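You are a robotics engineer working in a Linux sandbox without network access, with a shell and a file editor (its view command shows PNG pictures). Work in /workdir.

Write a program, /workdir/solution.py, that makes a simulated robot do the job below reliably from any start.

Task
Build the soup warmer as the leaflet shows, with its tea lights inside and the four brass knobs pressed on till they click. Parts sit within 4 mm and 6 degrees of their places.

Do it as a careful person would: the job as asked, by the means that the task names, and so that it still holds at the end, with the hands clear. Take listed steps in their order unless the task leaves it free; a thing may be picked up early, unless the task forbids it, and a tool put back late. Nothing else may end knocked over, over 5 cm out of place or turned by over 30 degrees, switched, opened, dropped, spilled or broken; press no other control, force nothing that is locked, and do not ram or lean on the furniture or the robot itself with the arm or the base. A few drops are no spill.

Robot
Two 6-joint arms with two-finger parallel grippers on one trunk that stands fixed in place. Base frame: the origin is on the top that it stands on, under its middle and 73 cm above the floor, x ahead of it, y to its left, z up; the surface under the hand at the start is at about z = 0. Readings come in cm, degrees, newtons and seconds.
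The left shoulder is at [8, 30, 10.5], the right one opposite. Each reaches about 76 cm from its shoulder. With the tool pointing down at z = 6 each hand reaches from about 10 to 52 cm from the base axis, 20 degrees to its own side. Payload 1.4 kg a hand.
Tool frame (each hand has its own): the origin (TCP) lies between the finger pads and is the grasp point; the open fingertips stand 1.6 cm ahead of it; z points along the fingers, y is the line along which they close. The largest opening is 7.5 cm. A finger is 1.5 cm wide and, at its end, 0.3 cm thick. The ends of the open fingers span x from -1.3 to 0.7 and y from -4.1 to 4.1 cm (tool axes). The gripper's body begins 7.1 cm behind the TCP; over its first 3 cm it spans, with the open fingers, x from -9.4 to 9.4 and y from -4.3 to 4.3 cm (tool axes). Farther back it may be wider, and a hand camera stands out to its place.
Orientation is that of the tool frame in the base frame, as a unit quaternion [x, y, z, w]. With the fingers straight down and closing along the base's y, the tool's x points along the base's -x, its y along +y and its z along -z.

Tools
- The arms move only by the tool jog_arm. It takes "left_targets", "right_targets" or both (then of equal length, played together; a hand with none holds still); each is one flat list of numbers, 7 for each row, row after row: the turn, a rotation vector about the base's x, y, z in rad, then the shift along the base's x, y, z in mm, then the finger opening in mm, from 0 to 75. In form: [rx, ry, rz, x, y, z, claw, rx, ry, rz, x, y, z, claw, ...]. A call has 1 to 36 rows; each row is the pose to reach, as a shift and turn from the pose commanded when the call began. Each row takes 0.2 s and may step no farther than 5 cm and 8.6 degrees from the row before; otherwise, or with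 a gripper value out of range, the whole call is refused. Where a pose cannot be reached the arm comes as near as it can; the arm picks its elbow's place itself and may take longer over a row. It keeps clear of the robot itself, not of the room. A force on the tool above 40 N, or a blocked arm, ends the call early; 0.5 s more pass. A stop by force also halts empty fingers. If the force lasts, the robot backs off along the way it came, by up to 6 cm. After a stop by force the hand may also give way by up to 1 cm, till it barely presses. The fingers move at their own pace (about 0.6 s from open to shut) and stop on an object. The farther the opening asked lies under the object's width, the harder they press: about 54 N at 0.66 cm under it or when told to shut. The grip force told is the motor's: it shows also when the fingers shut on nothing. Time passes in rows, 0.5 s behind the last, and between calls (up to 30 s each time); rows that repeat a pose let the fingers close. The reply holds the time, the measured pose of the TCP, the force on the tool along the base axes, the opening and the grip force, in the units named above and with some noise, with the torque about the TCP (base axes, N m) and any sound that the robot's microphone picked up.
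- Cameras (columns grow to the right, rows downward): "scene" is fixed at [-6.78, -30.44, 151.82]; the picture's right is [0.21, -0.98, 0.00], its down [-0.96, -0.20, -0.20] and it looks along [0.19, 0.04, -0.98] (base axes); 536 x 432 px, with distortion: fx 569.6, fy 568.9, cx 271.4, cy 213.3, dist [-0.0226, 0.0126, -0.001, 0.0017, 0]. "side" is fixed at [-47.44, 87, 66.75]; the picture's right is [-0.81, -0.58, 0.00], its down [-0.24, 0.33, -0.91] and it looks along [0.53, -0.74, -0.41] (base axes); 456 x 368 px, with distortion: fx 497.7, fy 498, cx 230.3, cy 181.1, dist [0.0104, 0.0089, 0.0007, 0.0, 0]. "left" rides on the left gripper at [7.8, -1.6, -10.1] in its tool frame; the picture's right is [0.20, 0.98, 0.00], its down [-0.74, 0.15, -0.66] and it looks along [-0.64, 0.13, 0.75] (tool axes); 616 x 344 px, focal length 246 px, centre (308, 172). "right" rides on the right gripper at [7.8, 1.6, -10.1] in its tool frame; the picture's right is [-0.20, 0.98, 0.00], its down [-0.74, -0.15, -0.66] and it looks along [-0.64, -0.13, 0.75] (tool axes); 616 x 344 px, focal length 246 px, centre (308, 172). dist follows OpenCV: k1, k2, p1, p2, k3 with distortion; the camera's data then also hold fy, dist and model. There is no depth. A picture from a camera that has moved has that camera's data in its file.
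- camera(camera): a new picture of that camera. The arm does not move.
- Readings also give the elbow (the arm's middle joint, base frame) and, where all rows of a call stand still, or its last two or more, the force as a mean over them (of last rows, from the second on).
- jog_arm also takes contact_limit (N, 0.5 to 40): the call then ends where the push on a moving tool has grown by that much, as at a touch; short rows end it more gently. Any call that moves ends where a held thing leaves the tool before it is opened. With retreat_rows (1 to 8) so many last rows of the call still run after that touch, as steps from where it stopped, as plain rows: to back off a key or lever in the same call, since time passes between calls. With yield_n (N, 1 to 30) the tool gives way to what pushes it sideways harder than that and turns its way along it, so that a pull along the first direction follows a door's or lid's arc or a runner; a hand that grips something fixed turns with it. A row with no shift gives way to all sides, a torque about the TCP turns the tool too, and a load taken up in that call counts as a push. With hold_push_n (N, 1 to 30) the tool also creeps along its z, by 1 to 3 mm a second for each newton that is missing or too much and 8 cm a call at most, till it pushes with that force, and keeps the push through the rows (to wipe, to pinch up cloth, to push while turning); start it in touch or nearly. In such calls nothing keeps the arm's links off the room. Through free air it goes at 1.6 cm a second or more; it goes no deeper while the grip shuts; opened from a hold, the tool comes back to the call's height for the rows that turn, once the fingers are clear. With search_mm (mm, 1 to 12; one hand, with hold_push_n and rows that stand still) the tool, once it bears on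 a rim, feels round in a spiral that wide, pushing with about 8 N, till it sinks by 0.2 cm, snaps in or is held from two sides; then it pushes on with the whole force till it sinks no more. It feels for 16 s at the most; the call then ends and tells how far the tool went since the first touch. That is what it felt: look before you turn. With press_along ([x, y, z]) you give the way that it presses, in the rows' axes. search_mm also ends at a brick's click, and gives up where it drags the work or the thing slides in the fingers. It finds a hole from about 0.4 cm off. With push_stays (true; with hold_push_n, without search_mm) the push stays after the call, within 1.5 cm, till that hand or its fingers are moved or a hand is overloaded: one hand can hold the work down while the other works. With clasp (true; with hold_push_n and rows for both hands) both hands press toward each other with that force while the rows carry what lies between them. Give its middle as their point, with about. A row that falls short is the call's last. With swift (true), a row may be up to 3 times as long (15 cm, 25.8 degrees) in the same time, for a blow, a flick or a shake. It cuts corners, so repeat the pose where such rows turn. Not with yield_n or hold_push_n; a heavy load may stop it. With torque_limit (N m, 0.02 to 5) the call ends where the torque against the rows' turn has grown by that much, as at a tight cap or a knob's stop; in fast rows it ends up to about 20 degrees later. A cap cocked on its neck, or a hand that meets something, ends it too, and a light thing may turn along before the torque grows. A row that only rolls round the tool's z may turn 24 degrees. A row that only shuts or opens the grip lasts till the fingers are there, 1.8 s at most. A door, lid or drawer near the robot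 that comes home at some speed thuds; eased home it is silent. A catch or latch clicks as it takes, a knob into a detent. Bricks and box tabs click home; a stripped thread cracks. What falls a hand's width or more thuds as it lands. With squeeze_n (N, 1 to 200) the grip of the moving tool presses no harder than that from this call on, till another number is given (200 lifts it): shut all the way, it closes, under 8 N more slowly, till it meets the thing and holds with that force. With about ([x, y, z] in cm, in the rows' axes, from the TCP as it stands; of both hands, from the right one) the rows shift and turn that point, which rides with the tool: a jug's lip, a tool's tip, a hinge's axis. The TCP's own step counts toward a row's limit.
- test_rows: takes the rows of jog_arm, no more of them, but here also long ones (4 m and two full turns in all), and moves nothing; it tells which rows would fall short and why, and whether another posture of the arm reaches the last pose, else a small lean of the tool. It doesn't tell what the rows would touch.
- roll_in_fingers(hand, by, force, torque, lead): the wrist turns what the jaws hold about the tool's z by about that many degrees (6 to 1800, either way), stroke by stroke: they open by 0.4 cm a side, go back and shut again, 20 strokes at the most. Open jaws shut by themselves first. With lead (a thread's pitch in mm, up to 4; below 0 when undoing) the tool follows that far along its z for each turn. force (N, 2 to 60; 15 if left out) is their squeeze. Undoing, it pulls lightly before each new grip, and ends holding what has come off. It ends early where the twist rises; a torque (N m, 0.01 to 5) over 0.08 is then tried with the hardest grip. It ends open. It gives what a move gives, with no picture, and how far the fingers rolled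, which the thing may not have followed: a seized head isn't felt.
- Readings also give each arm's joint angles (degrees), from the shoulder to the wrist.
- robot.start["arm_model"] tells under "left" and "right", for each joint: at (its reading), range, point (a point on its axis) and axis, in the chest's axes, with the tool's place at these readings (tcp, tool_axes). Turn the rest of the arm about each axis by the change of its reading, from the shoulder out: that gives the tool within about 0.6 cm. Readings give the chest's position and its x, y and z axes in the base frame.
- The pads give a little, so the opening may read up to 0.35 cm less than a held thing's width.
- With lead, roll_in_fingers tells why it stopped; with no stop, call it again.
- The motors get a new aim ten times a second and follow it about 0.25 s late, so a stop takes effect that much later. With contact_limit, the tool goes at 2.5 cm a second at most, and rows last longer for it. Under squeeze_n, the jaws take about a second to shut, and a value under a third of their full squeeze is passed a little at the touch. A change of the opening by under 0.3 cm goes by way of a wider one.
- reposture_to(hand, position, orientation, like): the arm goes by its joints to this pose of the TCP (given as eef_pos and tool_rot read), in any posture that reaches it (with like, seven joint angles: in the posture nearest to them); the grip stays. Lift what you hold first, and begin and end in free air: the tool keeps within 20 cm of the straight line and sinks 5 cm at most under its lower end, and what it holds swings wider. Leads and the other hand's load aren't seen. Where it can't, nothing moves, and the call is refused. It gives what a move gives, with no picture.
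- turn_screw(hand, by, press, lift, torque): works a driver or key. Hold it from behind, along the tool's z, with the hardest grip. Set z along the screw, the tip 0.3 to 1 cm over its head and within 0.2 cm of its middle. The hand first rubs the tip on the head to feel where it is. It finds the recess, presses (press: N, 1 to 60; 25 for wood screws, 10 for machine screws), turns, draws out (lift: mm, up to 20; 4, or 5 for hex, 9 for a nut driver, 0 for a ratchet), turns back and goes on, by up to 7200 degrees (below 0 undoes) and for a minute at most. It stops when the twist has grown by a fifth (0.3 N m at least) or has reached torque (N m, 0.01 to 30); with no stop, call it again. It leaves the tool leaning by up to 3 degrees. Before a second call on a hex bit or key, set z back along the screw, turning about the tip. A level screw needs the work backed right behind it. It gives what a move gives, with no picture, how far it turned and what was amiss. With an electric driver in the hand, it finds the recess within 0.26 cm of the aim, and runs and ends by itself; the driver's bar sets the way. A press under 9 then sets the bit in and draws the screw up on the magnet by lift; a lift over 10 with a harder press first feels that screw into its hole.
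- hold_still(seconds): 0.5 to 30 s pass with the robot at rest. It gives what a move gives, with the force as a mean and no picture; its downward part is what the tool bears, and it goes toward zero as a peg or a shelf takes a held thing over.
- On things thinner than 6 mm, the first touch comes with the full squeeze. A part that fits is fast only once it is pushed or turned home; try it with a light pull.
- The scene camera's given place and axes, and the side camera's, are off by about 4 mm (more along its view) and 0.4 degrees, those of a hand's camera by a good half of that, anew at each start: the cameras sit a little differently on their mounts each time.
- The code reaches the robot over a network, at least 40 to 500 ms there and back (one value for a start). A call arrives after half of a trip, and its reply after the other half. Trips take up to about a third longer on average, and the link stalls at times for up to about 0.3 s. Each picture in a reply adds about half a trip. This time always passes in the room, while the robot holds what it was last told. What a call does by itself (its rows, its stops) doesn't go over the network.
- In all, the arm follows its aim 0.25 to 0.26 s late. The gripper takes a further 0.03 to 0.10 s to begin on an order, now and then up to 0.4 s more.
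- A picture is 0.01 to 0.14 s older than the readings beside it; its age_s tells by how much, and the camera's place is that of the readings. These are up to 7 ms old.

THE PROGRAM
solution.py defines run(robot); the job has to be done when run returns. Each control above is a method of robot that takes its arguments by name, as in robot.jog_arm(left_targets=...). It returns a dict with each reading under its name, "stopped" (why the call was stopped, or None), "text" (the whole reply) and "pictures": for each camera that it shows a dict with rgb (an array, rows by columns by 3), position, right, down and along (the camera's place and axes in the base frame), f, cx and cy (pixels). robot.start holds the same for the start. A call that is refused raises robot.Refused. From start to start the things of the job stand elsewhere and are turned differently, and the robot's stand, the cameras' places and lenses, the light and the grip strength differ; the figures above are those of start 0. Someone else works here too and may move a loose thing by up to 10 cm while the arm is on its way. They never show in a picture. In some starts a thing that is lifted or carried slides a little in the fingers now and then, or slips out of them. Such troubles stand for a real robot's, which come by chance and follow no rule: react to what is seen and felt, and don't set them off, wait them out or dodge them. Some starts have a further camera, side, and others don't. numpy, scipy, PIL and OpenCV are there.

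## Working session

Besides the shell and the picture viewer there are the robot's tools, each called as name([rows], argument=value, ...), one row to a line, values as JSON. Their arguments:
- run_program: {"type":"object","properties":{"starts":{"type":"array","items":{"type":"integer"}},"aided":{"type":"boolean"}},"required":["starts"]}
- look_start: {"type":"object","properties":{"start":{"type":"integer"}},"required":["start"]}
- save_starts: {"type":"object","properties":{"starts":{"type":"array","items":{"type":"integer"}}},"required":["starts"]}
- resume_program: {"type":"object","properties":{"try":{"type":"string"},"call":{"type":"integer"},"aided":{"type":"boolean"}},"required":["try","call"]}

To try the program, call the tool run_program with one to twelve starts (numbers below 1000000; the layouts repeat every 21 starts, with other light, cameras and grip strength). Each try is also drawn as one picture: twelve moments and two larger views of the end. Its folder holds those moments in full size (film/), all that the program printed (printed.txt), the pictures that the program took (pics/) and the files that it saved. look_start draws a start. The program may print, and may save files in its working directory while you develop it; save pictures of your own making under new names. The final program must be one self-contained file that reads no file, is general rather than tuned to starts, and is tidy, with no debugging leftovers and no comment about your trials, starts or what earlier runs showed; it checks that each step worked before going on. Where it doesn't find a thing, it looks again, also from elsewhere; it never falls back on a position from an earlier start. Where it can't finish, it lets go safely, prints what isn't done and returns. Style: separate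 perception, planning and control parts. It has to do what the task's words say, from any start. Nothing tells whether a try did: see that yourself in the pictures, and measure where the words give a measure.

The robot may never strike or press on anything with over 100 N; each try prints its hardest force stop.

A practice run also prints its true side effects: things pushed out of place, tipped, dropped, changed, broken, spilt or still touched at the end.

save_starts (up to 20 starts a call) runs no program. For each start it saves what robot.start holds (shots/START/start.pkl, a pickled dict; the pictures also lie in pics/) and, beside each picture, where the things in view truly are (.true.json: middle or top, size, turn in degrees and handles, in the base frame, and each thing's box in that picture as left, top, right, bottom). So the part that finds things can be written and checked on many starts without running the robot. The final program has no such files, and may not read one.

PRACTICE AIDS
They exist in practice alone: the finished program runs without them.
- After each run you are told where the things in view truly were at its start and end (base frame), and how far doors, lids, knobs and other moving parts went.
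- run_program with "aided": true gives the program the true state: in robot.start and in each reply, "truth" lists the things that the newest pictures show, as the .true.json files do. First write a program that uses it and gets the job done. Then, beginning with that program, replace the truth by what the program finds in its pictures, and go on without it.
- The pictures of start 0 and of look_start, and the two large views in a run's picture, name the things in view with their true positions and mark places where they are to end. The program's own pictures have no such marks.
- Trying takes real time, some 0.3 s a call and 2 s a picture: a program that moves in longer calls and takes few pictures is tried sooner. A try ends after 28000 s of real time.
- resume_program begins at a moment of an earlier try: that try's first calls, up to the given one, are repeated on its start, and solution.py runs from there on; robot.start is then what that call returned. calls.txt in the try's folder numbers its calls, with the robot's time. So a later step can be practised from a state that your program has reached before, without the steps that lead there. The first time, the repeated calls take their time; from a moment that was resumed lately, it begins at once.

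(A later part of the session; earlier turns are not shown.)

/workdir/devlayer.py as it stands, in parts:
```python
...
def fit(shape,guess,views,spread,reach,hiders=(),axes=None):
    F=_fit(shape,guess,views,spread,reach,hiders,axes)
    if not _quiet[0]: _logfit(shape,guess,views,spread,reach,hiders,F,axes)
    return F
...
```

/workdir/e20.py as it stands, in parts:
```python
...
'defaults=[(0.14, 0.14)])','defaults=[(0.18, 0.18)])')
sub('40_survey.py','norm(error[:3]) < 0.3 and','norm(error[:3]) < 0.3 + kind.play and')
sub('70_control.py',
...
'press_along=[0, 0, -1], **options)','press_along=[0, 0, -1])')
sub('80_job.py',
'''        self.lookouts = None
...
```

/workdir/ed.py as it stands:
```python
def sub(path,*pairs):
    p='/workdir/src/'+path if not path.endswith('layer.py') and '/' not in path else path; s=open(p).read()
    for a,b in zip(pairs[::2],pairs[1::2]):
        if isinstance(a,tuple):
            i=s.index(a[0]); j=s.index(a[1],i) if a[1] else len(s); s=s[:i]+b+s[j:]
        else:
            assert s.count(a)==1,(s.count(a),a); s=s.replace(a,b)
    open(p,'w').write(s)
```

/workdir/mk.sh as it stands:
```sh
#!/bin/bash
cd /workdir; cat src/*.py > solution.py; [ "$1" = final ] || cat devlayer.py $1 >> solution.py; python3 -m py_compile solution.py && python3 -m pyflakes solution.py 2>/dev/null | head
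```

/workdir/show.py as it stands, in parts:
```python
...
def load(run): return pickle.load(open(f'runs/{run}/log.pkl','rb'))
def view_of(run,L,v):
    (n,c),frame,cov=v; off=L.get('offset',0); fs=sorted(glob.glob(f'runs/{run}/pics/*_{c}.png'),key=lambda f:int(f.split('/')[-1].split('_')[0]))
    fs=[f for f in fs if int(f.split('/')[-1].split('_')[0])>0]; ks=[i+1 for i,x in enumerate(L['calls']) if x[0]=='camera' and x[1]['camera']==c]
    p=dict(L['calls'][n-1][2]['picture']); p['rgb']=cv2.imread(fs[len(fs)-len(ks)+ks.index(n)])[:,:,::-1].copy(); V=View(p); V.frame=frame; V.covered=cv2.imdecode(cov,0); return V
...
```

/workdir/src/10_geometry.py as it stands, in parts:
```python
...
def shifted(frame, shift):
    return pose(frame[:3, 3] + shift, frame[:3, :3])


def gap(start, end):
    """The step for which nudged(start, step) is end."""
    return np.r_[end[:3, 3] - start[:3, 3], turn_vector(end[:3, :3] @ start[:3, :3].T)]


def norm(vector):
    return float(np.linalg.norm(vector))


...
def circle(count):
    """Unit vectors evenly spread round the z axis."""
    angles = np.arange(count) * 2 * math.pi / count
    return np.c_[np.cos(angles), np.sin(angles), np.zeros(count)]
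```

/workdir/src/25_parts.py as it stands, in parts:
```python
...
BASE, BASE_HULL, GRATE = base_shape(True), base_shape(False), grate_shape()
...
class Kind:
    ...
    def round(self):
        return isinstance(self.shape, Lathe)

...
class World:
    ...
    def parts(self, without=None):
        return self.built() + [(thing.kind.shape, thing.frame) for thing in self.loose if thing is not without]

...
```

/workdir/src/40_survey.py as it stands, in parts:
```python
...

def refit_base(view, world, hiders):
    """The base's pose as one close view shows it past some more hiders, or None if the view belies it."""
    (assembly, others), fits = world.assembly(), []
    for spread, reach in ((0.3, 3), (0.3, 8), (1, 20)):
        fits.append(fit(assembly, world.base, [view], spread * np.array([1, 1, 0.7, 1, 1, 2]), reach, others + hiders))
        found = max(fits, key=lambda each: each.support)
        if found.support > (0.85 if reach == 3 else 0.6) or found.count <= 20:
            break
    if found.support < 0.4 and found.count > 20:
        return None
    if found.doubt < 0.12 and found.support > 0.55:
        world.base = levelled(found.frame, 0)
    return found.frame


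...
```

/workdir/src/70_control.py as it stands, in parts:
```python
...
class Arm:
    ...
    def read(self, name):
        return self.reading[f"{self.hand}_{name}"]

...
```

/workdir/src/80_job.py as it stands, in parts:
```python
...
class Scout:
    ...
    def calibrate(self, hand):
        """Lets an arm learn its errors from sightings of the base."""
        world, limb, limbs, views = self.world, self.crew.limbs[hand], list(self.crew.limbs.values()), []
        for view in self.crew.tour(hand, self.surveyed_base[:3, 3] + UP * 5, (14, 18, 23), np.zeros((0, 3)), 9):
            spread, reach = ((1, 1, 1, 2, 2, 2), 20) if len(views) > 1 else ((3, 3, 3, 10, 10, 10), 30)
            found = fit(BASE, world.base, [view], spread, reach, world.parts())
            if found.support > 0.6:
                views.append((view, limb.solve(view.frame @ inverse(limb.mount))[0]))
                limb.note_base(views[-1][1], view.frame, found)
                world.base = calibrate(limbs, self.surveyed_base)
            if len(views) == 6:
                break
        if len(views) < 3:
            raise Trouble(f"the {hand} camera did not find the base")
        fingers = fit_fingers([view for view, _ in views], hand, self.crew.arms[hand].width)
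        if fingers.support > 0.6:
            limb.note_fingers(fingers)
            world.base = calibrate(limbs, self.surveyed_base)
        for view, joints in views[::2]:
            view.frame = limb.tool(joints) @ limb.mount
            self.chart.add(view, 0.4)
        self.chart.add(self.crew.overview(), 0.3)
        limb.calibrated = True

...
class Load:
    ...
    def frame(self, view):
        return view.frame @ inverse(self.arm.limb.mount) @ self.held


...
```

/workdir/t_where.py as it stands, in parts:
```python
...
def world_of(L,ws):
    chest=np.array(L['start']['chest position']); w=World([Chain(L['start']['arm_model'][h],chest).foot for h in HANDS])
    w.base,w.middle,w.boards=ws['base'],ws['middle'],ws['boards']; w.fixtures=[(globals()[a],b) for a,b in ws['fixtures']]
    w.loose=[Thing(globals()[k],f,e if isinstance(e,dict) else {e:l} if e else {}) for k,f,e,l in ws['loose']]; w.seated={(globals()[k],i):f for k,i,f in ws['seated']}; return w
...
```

```bash
cd /workdir; export OMP_NUM_THREADS=1; python3 - <<'E'
from ed import sub
sub('40_survey.py','def refit_base(','''def catch_base(view, world):
    """Fits the base in a close view whose camera may be some centimetres and degrees from where it is taken to be."""
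    fits = []
    for shift in np.vstack([np.zeros(3), 2 * circle(6), 4 * circle(10)]) @ view.frame[:3, :3].T:
        rough = fit(BASE, shifted(world.base, shift), [view], (1.5, 1.5, 1.5, 1, 1, 1), 20, world.parts())
        fits.append(fit(BASE, rough.frame, [view], (2, 2, 2, 5, 5, 5), 12, world.parts()))
        if fits[-1].support > 0.85:
            break
    return max(fits, key=lambda found: found.support)


def refit_base(''')
sub('80_job.py',('            spread, reach = ((1, 1','            if found.support > 0.6:\n                views'),'            found = catch_base(view, world)\n')
E
./mk.sh; grep " cal " runs/027_start53/trace.txt | tail -2 | cut -c1-200; cat > t_y4.py <<'E'
exec(open('t_where.py').read().split("if sys.argv[0].endswith('t_where")[0])
for run in sorted(r[5:] for r in glob.glob('runs/027*')):
  L=load(run); w=world_of(L,L['states'][0][2]); out=[]; t0=time.time()
  for i,f in enumerate(L['fits']):
    if f['shape']=='BASE' and f['n']<100 and tuple(f['spread']) in ((1,1,1,2,2,2),(3,3,3,10,10,10)):
        w.base=f['guess']; F=catch_base(view_of(run,L,f['views'][0]),w)
        if abs(F.support-f['F'][1])>.04 or F.support<.75: out.append(f"{f['F'][1]:.2f}>{F.support:.2f}({norm(gap(F.frame,f['F'][0])[:3]):.1f},{norm(gap(F.frame,f['guess'])[:3]):.1f})")
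  print(run,*out,round(time.time()-t0))
E
timeout 300 python3 t_y4.py
```

```text
[91 159s]    cal left 7 rms 3.57 [-0.2  -0.58  0.56 -5.31 -3.86 -1.06] [-0.03  0.08  0.26] [-1.8   0.44  0.45]
[91 159s]    cal right 6 rms 1.68 [ 0.25  0.14  0.56 -1.61  0.5  -0.7 ] [ 0.09 -0.09 -0.17] [-0.75  0.25  0.24]
027_start44 0.60>0.87(0.6,0.2) 0.61>0.57(0.1,1.5) 0.70>0.92(1.9,0.2) 0.73>0.74(0.0,0.3) 9
027_start46 0.66>0.89(2.2,0.2) 0.53>0.90(1.8,0.3) 5
027_start49 3
027_start51 0.67>0.64(0.1,2.0) 6
027_start53 0.30>0.88(4.9,4.0) 0.32>0.83(1.1,4.2) 0.56>0.57(0.0,1.8) 0.50>0.75(1.0,3.5) 0.34>0.88(3.3,4.3) 0.10>0.88(5.3,4.7) 0.58>0.88(0.9,3.3) 0.35>0.81(2.9,4.2) 0.70>0.91(2.2,2.0) 0.27>0.89(2.5,4.0) 0.74>0.74(0.0,1.8) 0.74>0.75(0.0,0.4) 0.63>0.64(0.0,1.5) 0.58>0.75(0.2,1.7) 16
027_start54 2
027_start55 0.76>0.95(2.1,0.0) 2
027_start56 4
027_start57 4
027_start58 7
027_start61 0.60>0.66(0.1,2.0) 0.51>0.89(2.0,0.9) 0.51>0.53(0.1,1.7) 0.44>0.47(0.5,2.5) 13
027_start62 3
```

```bash
cd /workdir; ls; wc -l src/*; cat mk.sh; ls runs | tail -15
```

```text
__pycache__
bad.txt
calls.py
chartdata.py
dev.py
devlayer.py
devworld.py
e1.py
e10.py
e11.py
e12.py
e13.py
e14.py
e2.py
e20.py
e3.py
e4.py
e5.py
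e6.py
e7.py
e8.py
e9.py
ed.py
exp
grid.py
mk.sh
mont.py
o1.txt
o2.txt
old
pics
ref.pkl
runs
shots
show.py
solution.py
src
start0
t_asm.py
t_b1.py
t_cache.py
t_cal.py
t_cal3.py
t_col.py
t_cup.py
t_cup2.py
t_exam.py
t_exam2.py
t_fing.py
t_fing2.py
t_fric.py
t_fric2.py
t_fric3.py
t_h0.py
t_h1.py
t_h2.py
t_h3.py
t_held.py
t_in.py
t_joint.py
t_k2.py
t_kin.py
t_kn.py
t_knob.py
t_knob2.py
t_lay.py
t_leaf.py
t_miss.py
t_moved.py
t_mv.py
t_mv2.py
t_p1.py
t_pick.py
t_pin.py
t_pin2.py
t_pin3.py
t_pin4.py
t_plan.py
t_plan2.py
t_probe.py
t_prof.py
t_rect.py
t_ref.py
t_ref2.py
t_ref3.py
t_ref4.py
t_ring.py
t_round.py
t_self.py
t_self2.py
t_self3.py
t_self4.py
t_slip.py
t_spot.py
t_srch.py
t_survey.py
t_sw2.py
t_sw3.py
t_sw4.py
t_sw5.py
t_sw6.py
t_sw7.py
t_swing.py
t_tile.py
t_tl.py
t_tool.py
t_true.py
t_v.py
t_where.py
t_why.py
t_why2.py
t_wind.py
t_wr.py
t_x.py
t_x2.py
t_x3.py
t_x4.py
t_x5.py
t_x6.py
t_x7.py
t_y1.py
t_y2.py
t_y3.py
t_y4.py
tab.py
tr.sh
v
   137 src/10_geometry.py
   158 src/20_shapes.py
   190 src/25_parts.py
   147 src/30_views.py
   299 src/40_survey.py
   232 src/50_kinematics.py
   339 src/60_planning.py
   146 src/70_control.py
   519 src/80_job.py
  2167 total
#!/bin/bash
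cd /workdir; cat src/*.py > solution.py; [ "$1" = final ] || cat devlayer.py $1 >> solution.py; python3 -m py_compile solution.py && python3 -m pyflakes solution.py 2>/dev/null | head
026_start38
026_start39
026_start40
027_start44
027_start46
027_start49
027_start51
027_start53
027_start54
027_start55
027_start56
027_start57
027_start58
027_start61
027_start62
```

```bash
cd /workdir; cat src/80_job.py
```

```text
# =====================================================================================
# THE JOB: moving the arms in turn
# =====================================================================================

class Crew:
    """The two arms, of which one works while the other rests, and the views from their cameras."""

    def __init__(self, robot):
        chest = np.array(robot.start["chest position"])
        self.limbs = {hand: Limb(hand, Chain(robot.start["arm_model"][hand], chest)) for hand in HANDS}
        self.arms = {hand: Arm(robot, limb) for hand, limb in self.limbs.items()}
        self.world = World([limb.chain.foot for limb in self.limbs.values()])
        self.robot, self.planner, self.active = robot, Planner(self.limbs, self.world), None

    def hands_by_distance(self, place):
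        return sorted(HANDS, key=lambda hand: norm(self.limbs[hand].chain.foot - place))

    def rest(self):
        if self.active:
            self.travel(self.active, self.planner.rests[self.active.hand], hand_balls(self.active.hand, self.active.opening))
        self.active = None

    def take_up(self, hand):
        """Gives the hand's arm, with the other one put to rest."""
        if self.active is not self.arms[hand]:
            self.rest()
        self.active = self.arms[hand]
        return self.active

    def route(self, arm, goal, balls, onward):
        """A free way to a posture, from which the robot says that it can go on to the onward postures."""
        for _ in range(4 if np.isfinite([goal, *onward]).all() else 0):
            route = self.planner.path(arm.hand, arm.joints, goal, balls)
            refused = goal if route is None else arm.first_refused([*route, *onward])
            if refused is None:
                return route
            self.planner.barred[arm.hand].append(refused)
            if min(norm((refused - posture) * Planner.PACE) for posture in (goal, *onward)) < 5:
                break
        raise NoWay(f"the {arm.hand} arm cannot get to a place")

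    def travel(self, arm, goal, balls, onward=()):
        for posture in self.route(arm, goal, balls, onward):
            arm.sweep(posture)
        if not norm(arm.tool[:3, 3] - arm.limb.tool(goal)[:3, 3]) < 2.5:
            self.planner.barred[arm.hand].append(goal)
            raise Trouble(f"the {arm.hand} arm did not get to a place")

    def mask_arms(self, view, border, own_hand=None):
        for hand, arm in self.arms.items():
            balls = hand_balls(hand, arm.width)
            centres, radii = body_balls(arm.limb, arm.joints[None], balls)
            shown = slice(len(balls), len(balls) + 6) if hand == own_hand else slice(None)
            view.cover_balls(centres[0, shown], radii[shown] + border)
        return view

    def look(self, arm):
        picture = self.robot.camera(camera=arm.hand)["pictures"][arm.hand]
        view = hand_view(picture, arm.hand, arm.width)
        view.frame = arm.limb.tool(arm.limb.chain.posture(view.frame @ inverse(MOUNTS[arm.hand]))) @ arm.limb.mount
        return self.mask_arms(view, 0.5, arm.hand)

    def overview(self):
        return self.mask_arms(View(self.robot.camera(camera="scene")["pictures"]["scene"]), 1.5)

    def tour(self, hand, target, ranges, marks, count, without=None):
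        """Takes the hand's camera to that many different viewpoints in turn, and yields the views."""
        costs, postures, eyes = self.planner.viewpoints(hand, target, ranges, marks, without)
        costs += self.planner.random.uniform(0, 0.3, len(costs))
        for _ in range(count + 4 if len(costs) else 0):
            arm = self.take_up(hand)
            arm.opening = 7.5
            best = np.argmin(costs + np.linalg.norm((postures - arm.joints) * Planner.PACE, axis=1) / 60)
            costs = costs + 4 * np.exp(-(np.linalg.norm(unit(eyes - target) - unit(eyes[best] - target), axis=1) / 0.5) ** 2)
            try:
                self.travel(arm, postures[best], hand_balls(hand, 7.5))
            except NoWay:
                continue
            yield self.look(arm)
            count -= 1
            if not count:
                return

    def close_views(self, hand, thing, count):
        """Yields views of a part from close by."""
        kind = thing.kind
        marks = carry(thing.frame, [kind.shape.high * (x, y, 1) * (0.7 if kind.round else 1) for x, y in CORNERS])
        return self.tour(hand, thing.frame[:3, 3], (6, 9, 13) if kind.round else (13, 17, 21), marks, count, thing)


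# =====================================================================================
# THE JOB: finding out where things are
# =====================================================================================

class Scout:
    """Moves the cameras about to learn where things are."""

    def __init__(self, crew):
        self.crew, self.world, self.chart = crew, crew.world, Chart(crew.world)
        self.lookouts, self.surveyed_base = None, None

    def survey(self):
        """Folds the arms away and maps the table from above."""
        crew, world, views = self.crew, self.world, [self.crew.overview()]
        for arm in crew.arms.values():
            arm.sweep(arm.joints - (0, 15 * DEG, 0, 0, 0, 0))
        for swivel in (0, 35, -35, -75, 60):
            for hand, arm in crew.arms.items():
                arm.sweep(crew.planner.swung(hand, FOLDED, swivel))
            views.append(crew.overview())
            world.base = self.surveyed_base = find_base(views)
            if world.base is not None and find_stock(views, world):
                break
        else:
            raise Trouble("the base, the grate or the tiles were not found")
        for hand, arm in crew.arms.items():
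            crew.planner.rests[hand] = crew.planner.swung(hand, RESTING, -75)
            arm.sweep(crew.planner.rests[hand])
        for view in views + [crew.overview()]:
            self.chart.add(view, 0.5)

    def calibrate(self, hand):
        """Lets an arm learn its errors from sightings of the base."""
        world, limb, limbs, views = self.world, self.crew.limbs[hand], list(self.crew.limbs.values()), []
        for view in self.crew.tour(hand, self.surveyed_base[:3, 3] + UP * 5, (14, 18, 23), np.zeros((0, 3)), 9):
            found = catch_base(view, world)
            if found.support > 0.6:
                views.append((view, limb.solve(view.frame @ inverse(limb.mount))[0]))
                limb.note_base(views[-1][1], view.frame, found)
                world.base = calibrate(limbs, self.surveyed_base)
            if len(views) == 6:
                break
        if len(views) < 3:
            raise Trouble(f"the {hand} camera did not find the base")
        fingers = fit_fingers([view for view, _ in views], hand, self.crew.arms[hand].width)
        if fingers.support > 0.6:
            limb.note_fingers(fingers)
            world.base = calibrate(limbs, self.surveyed_base)
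        for view, joints in views[::2]:
            view.frame = limb.tool(joints) @ limb.mount
            self.chart.add(view, 0.4)
        self.chart.add(self.crew.overview(), 0.3)
        limb.calibrated = True

    def examine(self, thing, hand):
        """Fits a part's pose in two views from close by, or finds that it is not there."""
        kind, world = thing.kind, self.world
        views = list(self.crew.close_views(hand, thing, 2)) or list(self.crew.close_views(other_hand(hand), thing, 2))
        if not views:
            return self.chart.reject(thing)
        world.boards = [refit_board(board, views, world) for board in world.boards]
        found = (fit_round if kind.round else fit_level)(thing, views, world)
        if found.support > 0.5 and found.count > 60:
            level = thing.frame[2, 3]
            if kind.round:
                leaning = 8 * DEG < tilt_of(found.frame) % (90 * DEG) < 82 * DEG
                level = (found.frame if leaning else resting(kind, found.frame[:3, 3], found.frame[:3, :3], world))[2, 3]
            thing.lifts[hand] = found.frame[2, 3] - level
            thing.frame = shifted(found.frame, -UP * thing.lifts[hand])
        else:
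            if thing.examined or not self.lookouts:
                self.miss(thing.frame[:3, 3])
            self.chart.reject(thing)
        for view in views:
            self.chart.add(view, 0.6)

    def confirm(self, kind, index, seat, hand):
        """Enters a part as seated if a view shows it so, or else as lying loose."""
        crew, thing = self.crew, Thing(kind, self.world.base @ seat)
        for view in itertools.chain([crew.look(crew.take_up(hand))], crew.close_views(hand, thing, 3)):
            if shows_seated(view, self.world, kind, seat):
                self.world.seated[kind, index] = seat
                return self.chart.list_spots()
        self.enter(kind, thing.frame, hand)

    def enter(self, kind, frame, hand):
        """Enters a part where it should have come to rest, and looks whether it has."""
        self.world.loose.append(Thing(kind, frame, {hand: 0}))
        self.examine(self.world.loose[-1], hand)

    def find_base_anew(self):
        self.crew.rest()
        found = find_base([self.crew.overview()])
        if found is not None:
            self.world.base = min(found @ GRATES.spins, key=lambda frame: norm(gap(self.world.base, frame)[3:]))

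    def miss(self, place):
        self.chart.miss(place)
        self.lookouts = None

    def look_round(self):
        """Yields views of the table: from above, then from the hands where they are needed most."""
        crew = self.crew
        crew.rest()
        yield crew.overview()
        target = np.zeros(3)
        for _ in range(20):
            target = self.chart.blind_spot(target)
            tours = (crew.tour(hand, target, (20, 14, 9), target + circle(6) * 4 + UP, 1) for hand in crew.hands_by_distance(target))
            yield from itertools.islice(itertools.chain.from_iterable(tours), 1)

    def search(self, kind):
        """Looks round until something of this kind shows up; with every view, fainter signs count."""
        self.lookouts = self.lookouts or self.look_round()
        for view in self.lookouts:
            self.chart.lenience = min(self.chart.lenience + 0.015, 0.35)
            self.chart.add(view, 0.85)
            grate = find_grate([view]) if kind is GRATES else None
            if grate is not None:
                self.world.loose.append(Thing(kind, grate))
            if any(not thing.examined for thing in self.world.of_kind(kind)):
                return
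        self.lookouts = None
        self.chart.pardon(kind)
        raise Trouble(f"no {kind.name} was found")


# =====================================================================================
# THE JOB: handling the parts
# =====================================================================================

@dataclass
class Load:
    """A part in a hand, its pose in the tool's frame, and the move that it is on."""

    arm: Arm
    held: np.ndarray
    move: Move
    place: np.ndarray         # where it is first looked for if it slips out
    seat: np.ndarray = None   # in the base's frame, once the part is over it

    @property
    def kind(self):
        return self.move.kind

    @property
    def balls(self):
        return np.vstack([hand_balls(self.arm.hand, self.kind.width), held_balls(self.kind.shape, self.held)])

    @property
    def gripped(self):
        return abs(self.arm.width + 0.1 - self.kind.width) < min(0.4, self.kind.width / 2)

    def frame(self, view):
        return view.frame @ inverse(self.arm.limb.mount) @ self.held


class Builder:
    """Brings the parts to their seats one by one."""

    def __init__(self, robot):
        self.crew = Crew(robot)
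        self.world, self.planner, self.scout = self.crew.world, self.crew.planner, Scout(self.crew)
        self.load, self.base_lost = None, False

    def pick(self, move):
        thing, kind, arm = move.thing, move.kind, self.crew.take_up(move.hand)
        arm.fingers(kind.opening)
        guess = shifted(move.pick, UP * thing.lifts[arm.hand])
        hover = raised(guess @ move.grip, HOVER)
        self.crew.travel(arm, arm.limb.solve(hover)[0], hand_balls(arm.hand, kind.opening), arm.limb.solve(guess @ move.grip))
        arm.settle(hover, 0.3)
        found = fit(kind.shape, guess, [self.crew.look(arm)], (0.3, 0.3, 0.1, 0.5, 0.5, 0.01 if kind.round else 0.5), 12,
                    self.world.hiders(thing))
        if found.support < 0.35 and found.count > 12:
            return self.scout.examine(thing, arm.hand)
        grasp = found.frame @ move.grip
        arm.settle(raised(grasp, HOVER - 0.5), 0.15)
        arm.glide(raised(grasp, 0.2))
        arm.settle(grasp, 0.08, 3)
        if norm(arm.step_to(grasp)[:3]) > 0.55:
            self.planner.barred[arm.hand].append(arm.joints)
            arm.rise(HOVER)
            return self.scout.examine(thing, arm.hand)
        arm.fingers(0, squeeze_n=kind.squeeze)
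        slip = (inverse(arm.tool) @ grasp)[:3, 3] * (1, 0, 1)
        load = Load(arm, pose(slip) @ inverse(move.grip), move, move.pick)
        if not load.gripped:
            arm.fingers(kind.opening)
            arm.rise(HOVER)
            return self.scout.examine(thing, arm.hand)
        self.load = load
        self.scout.chart.forget(thing)
        arm.rise(HOVER + 0.5)
        self.refit_load(self.crew.look(arm))

    def refit_load(self, view):
        load = self.load
        if not load.gripped:
            raise Trouble(f"a {load.kind.name} slipped out of the fingers")
        load.held = fit_held(load.kind.shape, load.held, view, view.frame @ inverse(load.arm.limb.mount), self.world)

    def sight_load(self):
        """Refits the load in the hand and the base under it; gives the base's pose and the load's on the base."""
        load, world = self.load, self.world
        view = self.crew.look(load.arm)
        self.refit_load(view)
        part = load.frame(view)
        base = refit_base(view, world, [(KNOB, world.base @ load.seat)] * (load.kind is KNOBS) + [(load.kind.shape, part)])
        if base is None:
            self.base_lost = True
            raise Trouble("the base is not where it was")
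        place = sighted_seat(view, world, base, load.kind, load.move.index, part) if load.kind.socket else None
        if place is not None:
            load.seat = pose(place, load.seat[:3, :3])
        return base, inverse(base) @ part

    def over_seat(self, base, height, offset=(0, 0)):
        """The tool pose that holds the load at a height over its seat."""
        load = self.load
        return poised(load.arm.limb, load.kind, base @ load.seat @ pose((*offset, 0)), inverse(load.held), height)[0]

    def line_up(self, base, height, offset):
        """Steers the load by sight to a height over its seat; gives the base's pose as last seen."""
        for _ in range(3):
            aim = self.over_seat(base, height + 0.1, offset)
            self.load.arm.settle(aim, 0.1)
            base, part = self.sight_load()
            note("over", gap(shifted(self.load.seat, UP * height), part))
            if norm(gap(aim, self.over_seat(base, height + 0.1, offset))[:3]) < 0.15:
                break
        self.load.arm.settle(self.over_seat(base, height, offset), 0.06, 8)
        return base

    def lower(self, base, offset):
        """Lowers the load past its gates and into its seat; gives the miss if it sticks, else None."""
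        load = self.load
        arm, kind, last = load.arm, load.kind, load.kind.gates[-1]
        stages = [(gate, 0.7) for gate in kind.gates]
        stages += [(last, 2.2)] * (last.height > 2.2) + [(last, 9)] * (last.height - 0.55 > kind.drop)
        for gate, depth in stages:
            height, entering = max(gate.height - depth, kind.drop - 0.15), depth < 1
            if entering:
                base = self.line_up(base, gate.height + (0.3 if gate is last else 0.6), offset)
            aim = self.over_seat(base, height, offset * entering)
            arm.glide(aim, 0.3 if entering else 0.7)
            shortfall = -arm.step_to(aim)[2]
            if entering and shortfall > 0.35:
                note("wriggle", round(shortfall, 2))
                arm.wriggle(aim, 0.4 if offset.any() else 0.25)
            elif shortfall > 0.2:
                arm.glide(aim, 0.3)
            if arm.clicked and kind is KNOBS:
                break
            base, part = self.sight_load()
            part = inverse(load.seat) @ part
            note("in", gap(pose(), part), round(height, 2), round(foot_heights(kind, part).max(), 2), offset)
            highest = min(max(height, 0) + max(0.6, last.height / 4), gate.height - 0.2)
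            if foot_heights(kind, part).max() > highest or norm(carry(part, UP * kind.shape.low[2])[:2] - offset / 2) > 0.55:
                eye = (part @ inverse(load.held) @ arm.limb.mount)[:3, 3]
                return Miss(offset, part[:3, 3], unit(part[:3, 3] - eye), gate)
        return None

    def click_on(self):
        """Presses a knob down on its pin; tells whether it clicked."""
        arm = self.load.arm
        for force in (20, 28):
            if not arm.clicked:
                arm.press(force)
                arm.press(2)
        return arm.clicked

    def seat_for_load(self, seats):
        """The one of these poses on the base that the load is best put in, as it is held now."""
        load, self.planner.daring = self.load, 0.5
        costs, places = self.planner.seatings(load.arm.hand, load.kind, seats, inverse(load.held)[None])
        if not np.isfinite(costs[0]):
            raise Trouble(f"a {load.kind.name} cannot be seated as it is held")
        return places[0]

    def insert(self):
        """Tries the load in its seat, learning from each miss; tells whether it went home."""
        load, misses, offset = self.load, [], np.zeros(2)
        arm, kind = load.arm, load.kind
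        for _ in range(9):
            base = self.sight_load()[0]
            self.seat_for_load((self.world.base @ load.seat)[None])
            miss = self.lower(base, offset)
            if miss is None and (kind is not KNOBS or self.click_on()):
                return True
            arm.relax()
            arm.settle(self.over_seat(base, kind.hover, miss.place[:2] if miss else offset), 0.3)
            if miss:
                misses.append(miss)
                offset = next_aim(misses) - np.clip(miss.place[:2] - offset, -0.2, 0.2) / 2
        return False

    def seat(self, index):
        load, world = self.load, self.world
        arm, kind = load.arm, load.kind
        place = self.seat_for_load(world.seat(kind, index) @ kind.spins)
        goal, hover = (poised(arm.limb, kind, place, inverse(load.held), height)[0] for height in (0, kind.hover))
        self.crew.travel(arm, arm.limb.solve(hover)[0], load.balls, arm.limb.solve(goal))
        load.seat, arm.clicked = inverse(world.base) @ place, False
        arm.settle(hover, 0.3)
        if not self.insert():
            self.planner.barred[arm.hand].append(arm.joints)
            raise Trouble(f"a {kind.name} does not go into its seat")
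        self.let_go(kind.width + 0.8)
        self.scout.confirm(kind, index, load.seat, arm.hand)

    def let_go(self, opening):
        arm, self.load = self.load.arm, None
        arm.fingers(opening)
        arm.rise(HOVER + 0.5)

    def set_down(self, place):
        load = self.load
        arm, kind, goal = load.arm, load.kind, self.planner.landing(load.move, place, inverse(load.held))
        load.place, load.seat = place, None
        self.crew.travel(arm, arm.limb.solve(raised(goal, HOVER))[0], load.balls)
        arm.settle(raised(goal, 1), 0.15)
        arm.settle(goal, 0.1, 2)
        self.let_go(kind.opening)
        self.scout.enter(load.move.thing.kind, place, arm.hand)

    def advance(self, kind):
        """Does the next thing that brings a part of this kind nearer to one of its empty seats."""
        things, indices = self.world.of_kind(kind), self.world.empty_seats(kind)
        unknown = [thing for thing in things if not thing.examined]
        move = self.planner.next_move(things, indices) if things else None
        if move is None and unknown:
            self.scout.examine(unknown[0], self.crew.hands_by_distance(unknown[0].frame[:3, 3])[0])
        elif move is None and len(things) < len(indices):
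            self.scout.search(kind)
        elif move is None:
            self.planner.barred = {hand: [] for hand in HANDS}
            for thing in things:
                self.scout.examine(thing, self.crew.hands_by_distance(thing.frame[:3, 3])[0])
            raise Trouble(f"a {kind.name} lies where it cannot be gripped")
        elif move.hand not in move.thing.lifts:
            self.scout.examine(move.thing, move.hand)
        else:
            self.pick(move)
            if self.load and move.index is None:
                self.set_down(move.place)
            elif self.load:
                self.seat(move.index)

    def recover(self):
        """After a setback: backs off, and puts back what is held or looks what has become of it."""
        arm, load = self.crew.active, self.load
        if arm and "blocked" in str(arm.reading["stopped"]):
            self.planner.barred[arm.hand].append(arm.joints)
        if load and load.gripped:
            arm.rise(max(HOVER, load.kind.entry + 1))
            self.set_down(self.planner.refuge(load.move, inverse(load.held)))
        elif load:
            self.let_go(load.kind.width + 0.8)
            self.scout.miss(arm.tool[:3, 3])
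            if load.seat is None:
                self.scout.enter(load.move.thing.kind, load.place, arm.hand)
            elif load.kind is not KNOBS:
                self.scout.confirm(load.kind, load.move.index, load.seat, arm.hand)
        elif arm:
            arm.rise(HOVER)
        if self.base_lost:
            self.base_lost = False
            self.scout.find_base_anew()

    def next_step(self, kind):
        for hand, limb in self.crew.limbs.items():
            if not limb.calibrated:
                return self.scout.calibrate(hand)
        self.advance(kind)

    def fill(self, kind):
        """Seats all parts of a kind, or gives up after too many setbacks."""
        setbacks, upset = 0, False
        self.scout.lookouts, self.scout.chart.lenience = None, 0
        for _ in range(45 * len(kind.seats)):
            if not self.world.empty_seats(kind):
                return
            try:
                if upset:
                    self.recover()
                else:
                    self.next_step(kind)
                upset = False
            except NoWay:
                upset = self.load is not None
            except Trouble:
                upset, setbacks = True, setbacks + 1
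                if setbacks > 8:
                    raise
        raise Trouble(f"a {kind.name} took too many tries")

    def build(self):
        self.scout.survey()
        for kind in BUILD_ORDER:
            self.fill(kind)

    def leave_here(self):
        """Lowers the load straight down until it touches something, and lets go of it."""
        arm, kind = self.load.arm, self.load.kind
        height = kind.shape.bottom(arm.tool @ self.load.held)
        arm.slide(np.r_[-UP * height, 0, 0, 0], may_stop=True, contact_limit=15)
        self.let_go(kind.opening)

    def stand_down(self):
        """Sets down what may still be held, and takes the hands away."""
        for way_out in (self.recover, self.recover, self.leave_here):
            if self.load:
                with contextlib.suppress(Trouble):
                    way_out()
        for _ in range(3):
            with contextlib.suppress(Trouble):
                return self.crew.rest()
        print("An arm could not be folded away.")


def run(robot):
    builder = Builder(robot)
    try:
        builder.build()
    except Trouble as trouble:
        missing = [f"{len(builder.world.empty_seats(kind))} x {kind.name}" for kind in BUILD_ORDER if builder.world.empty_seats(kind)]
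        print(f"Not done, because {trouble}. Still to be fitted: {', '.join(missing)}.")
    builder.stand_down()
```

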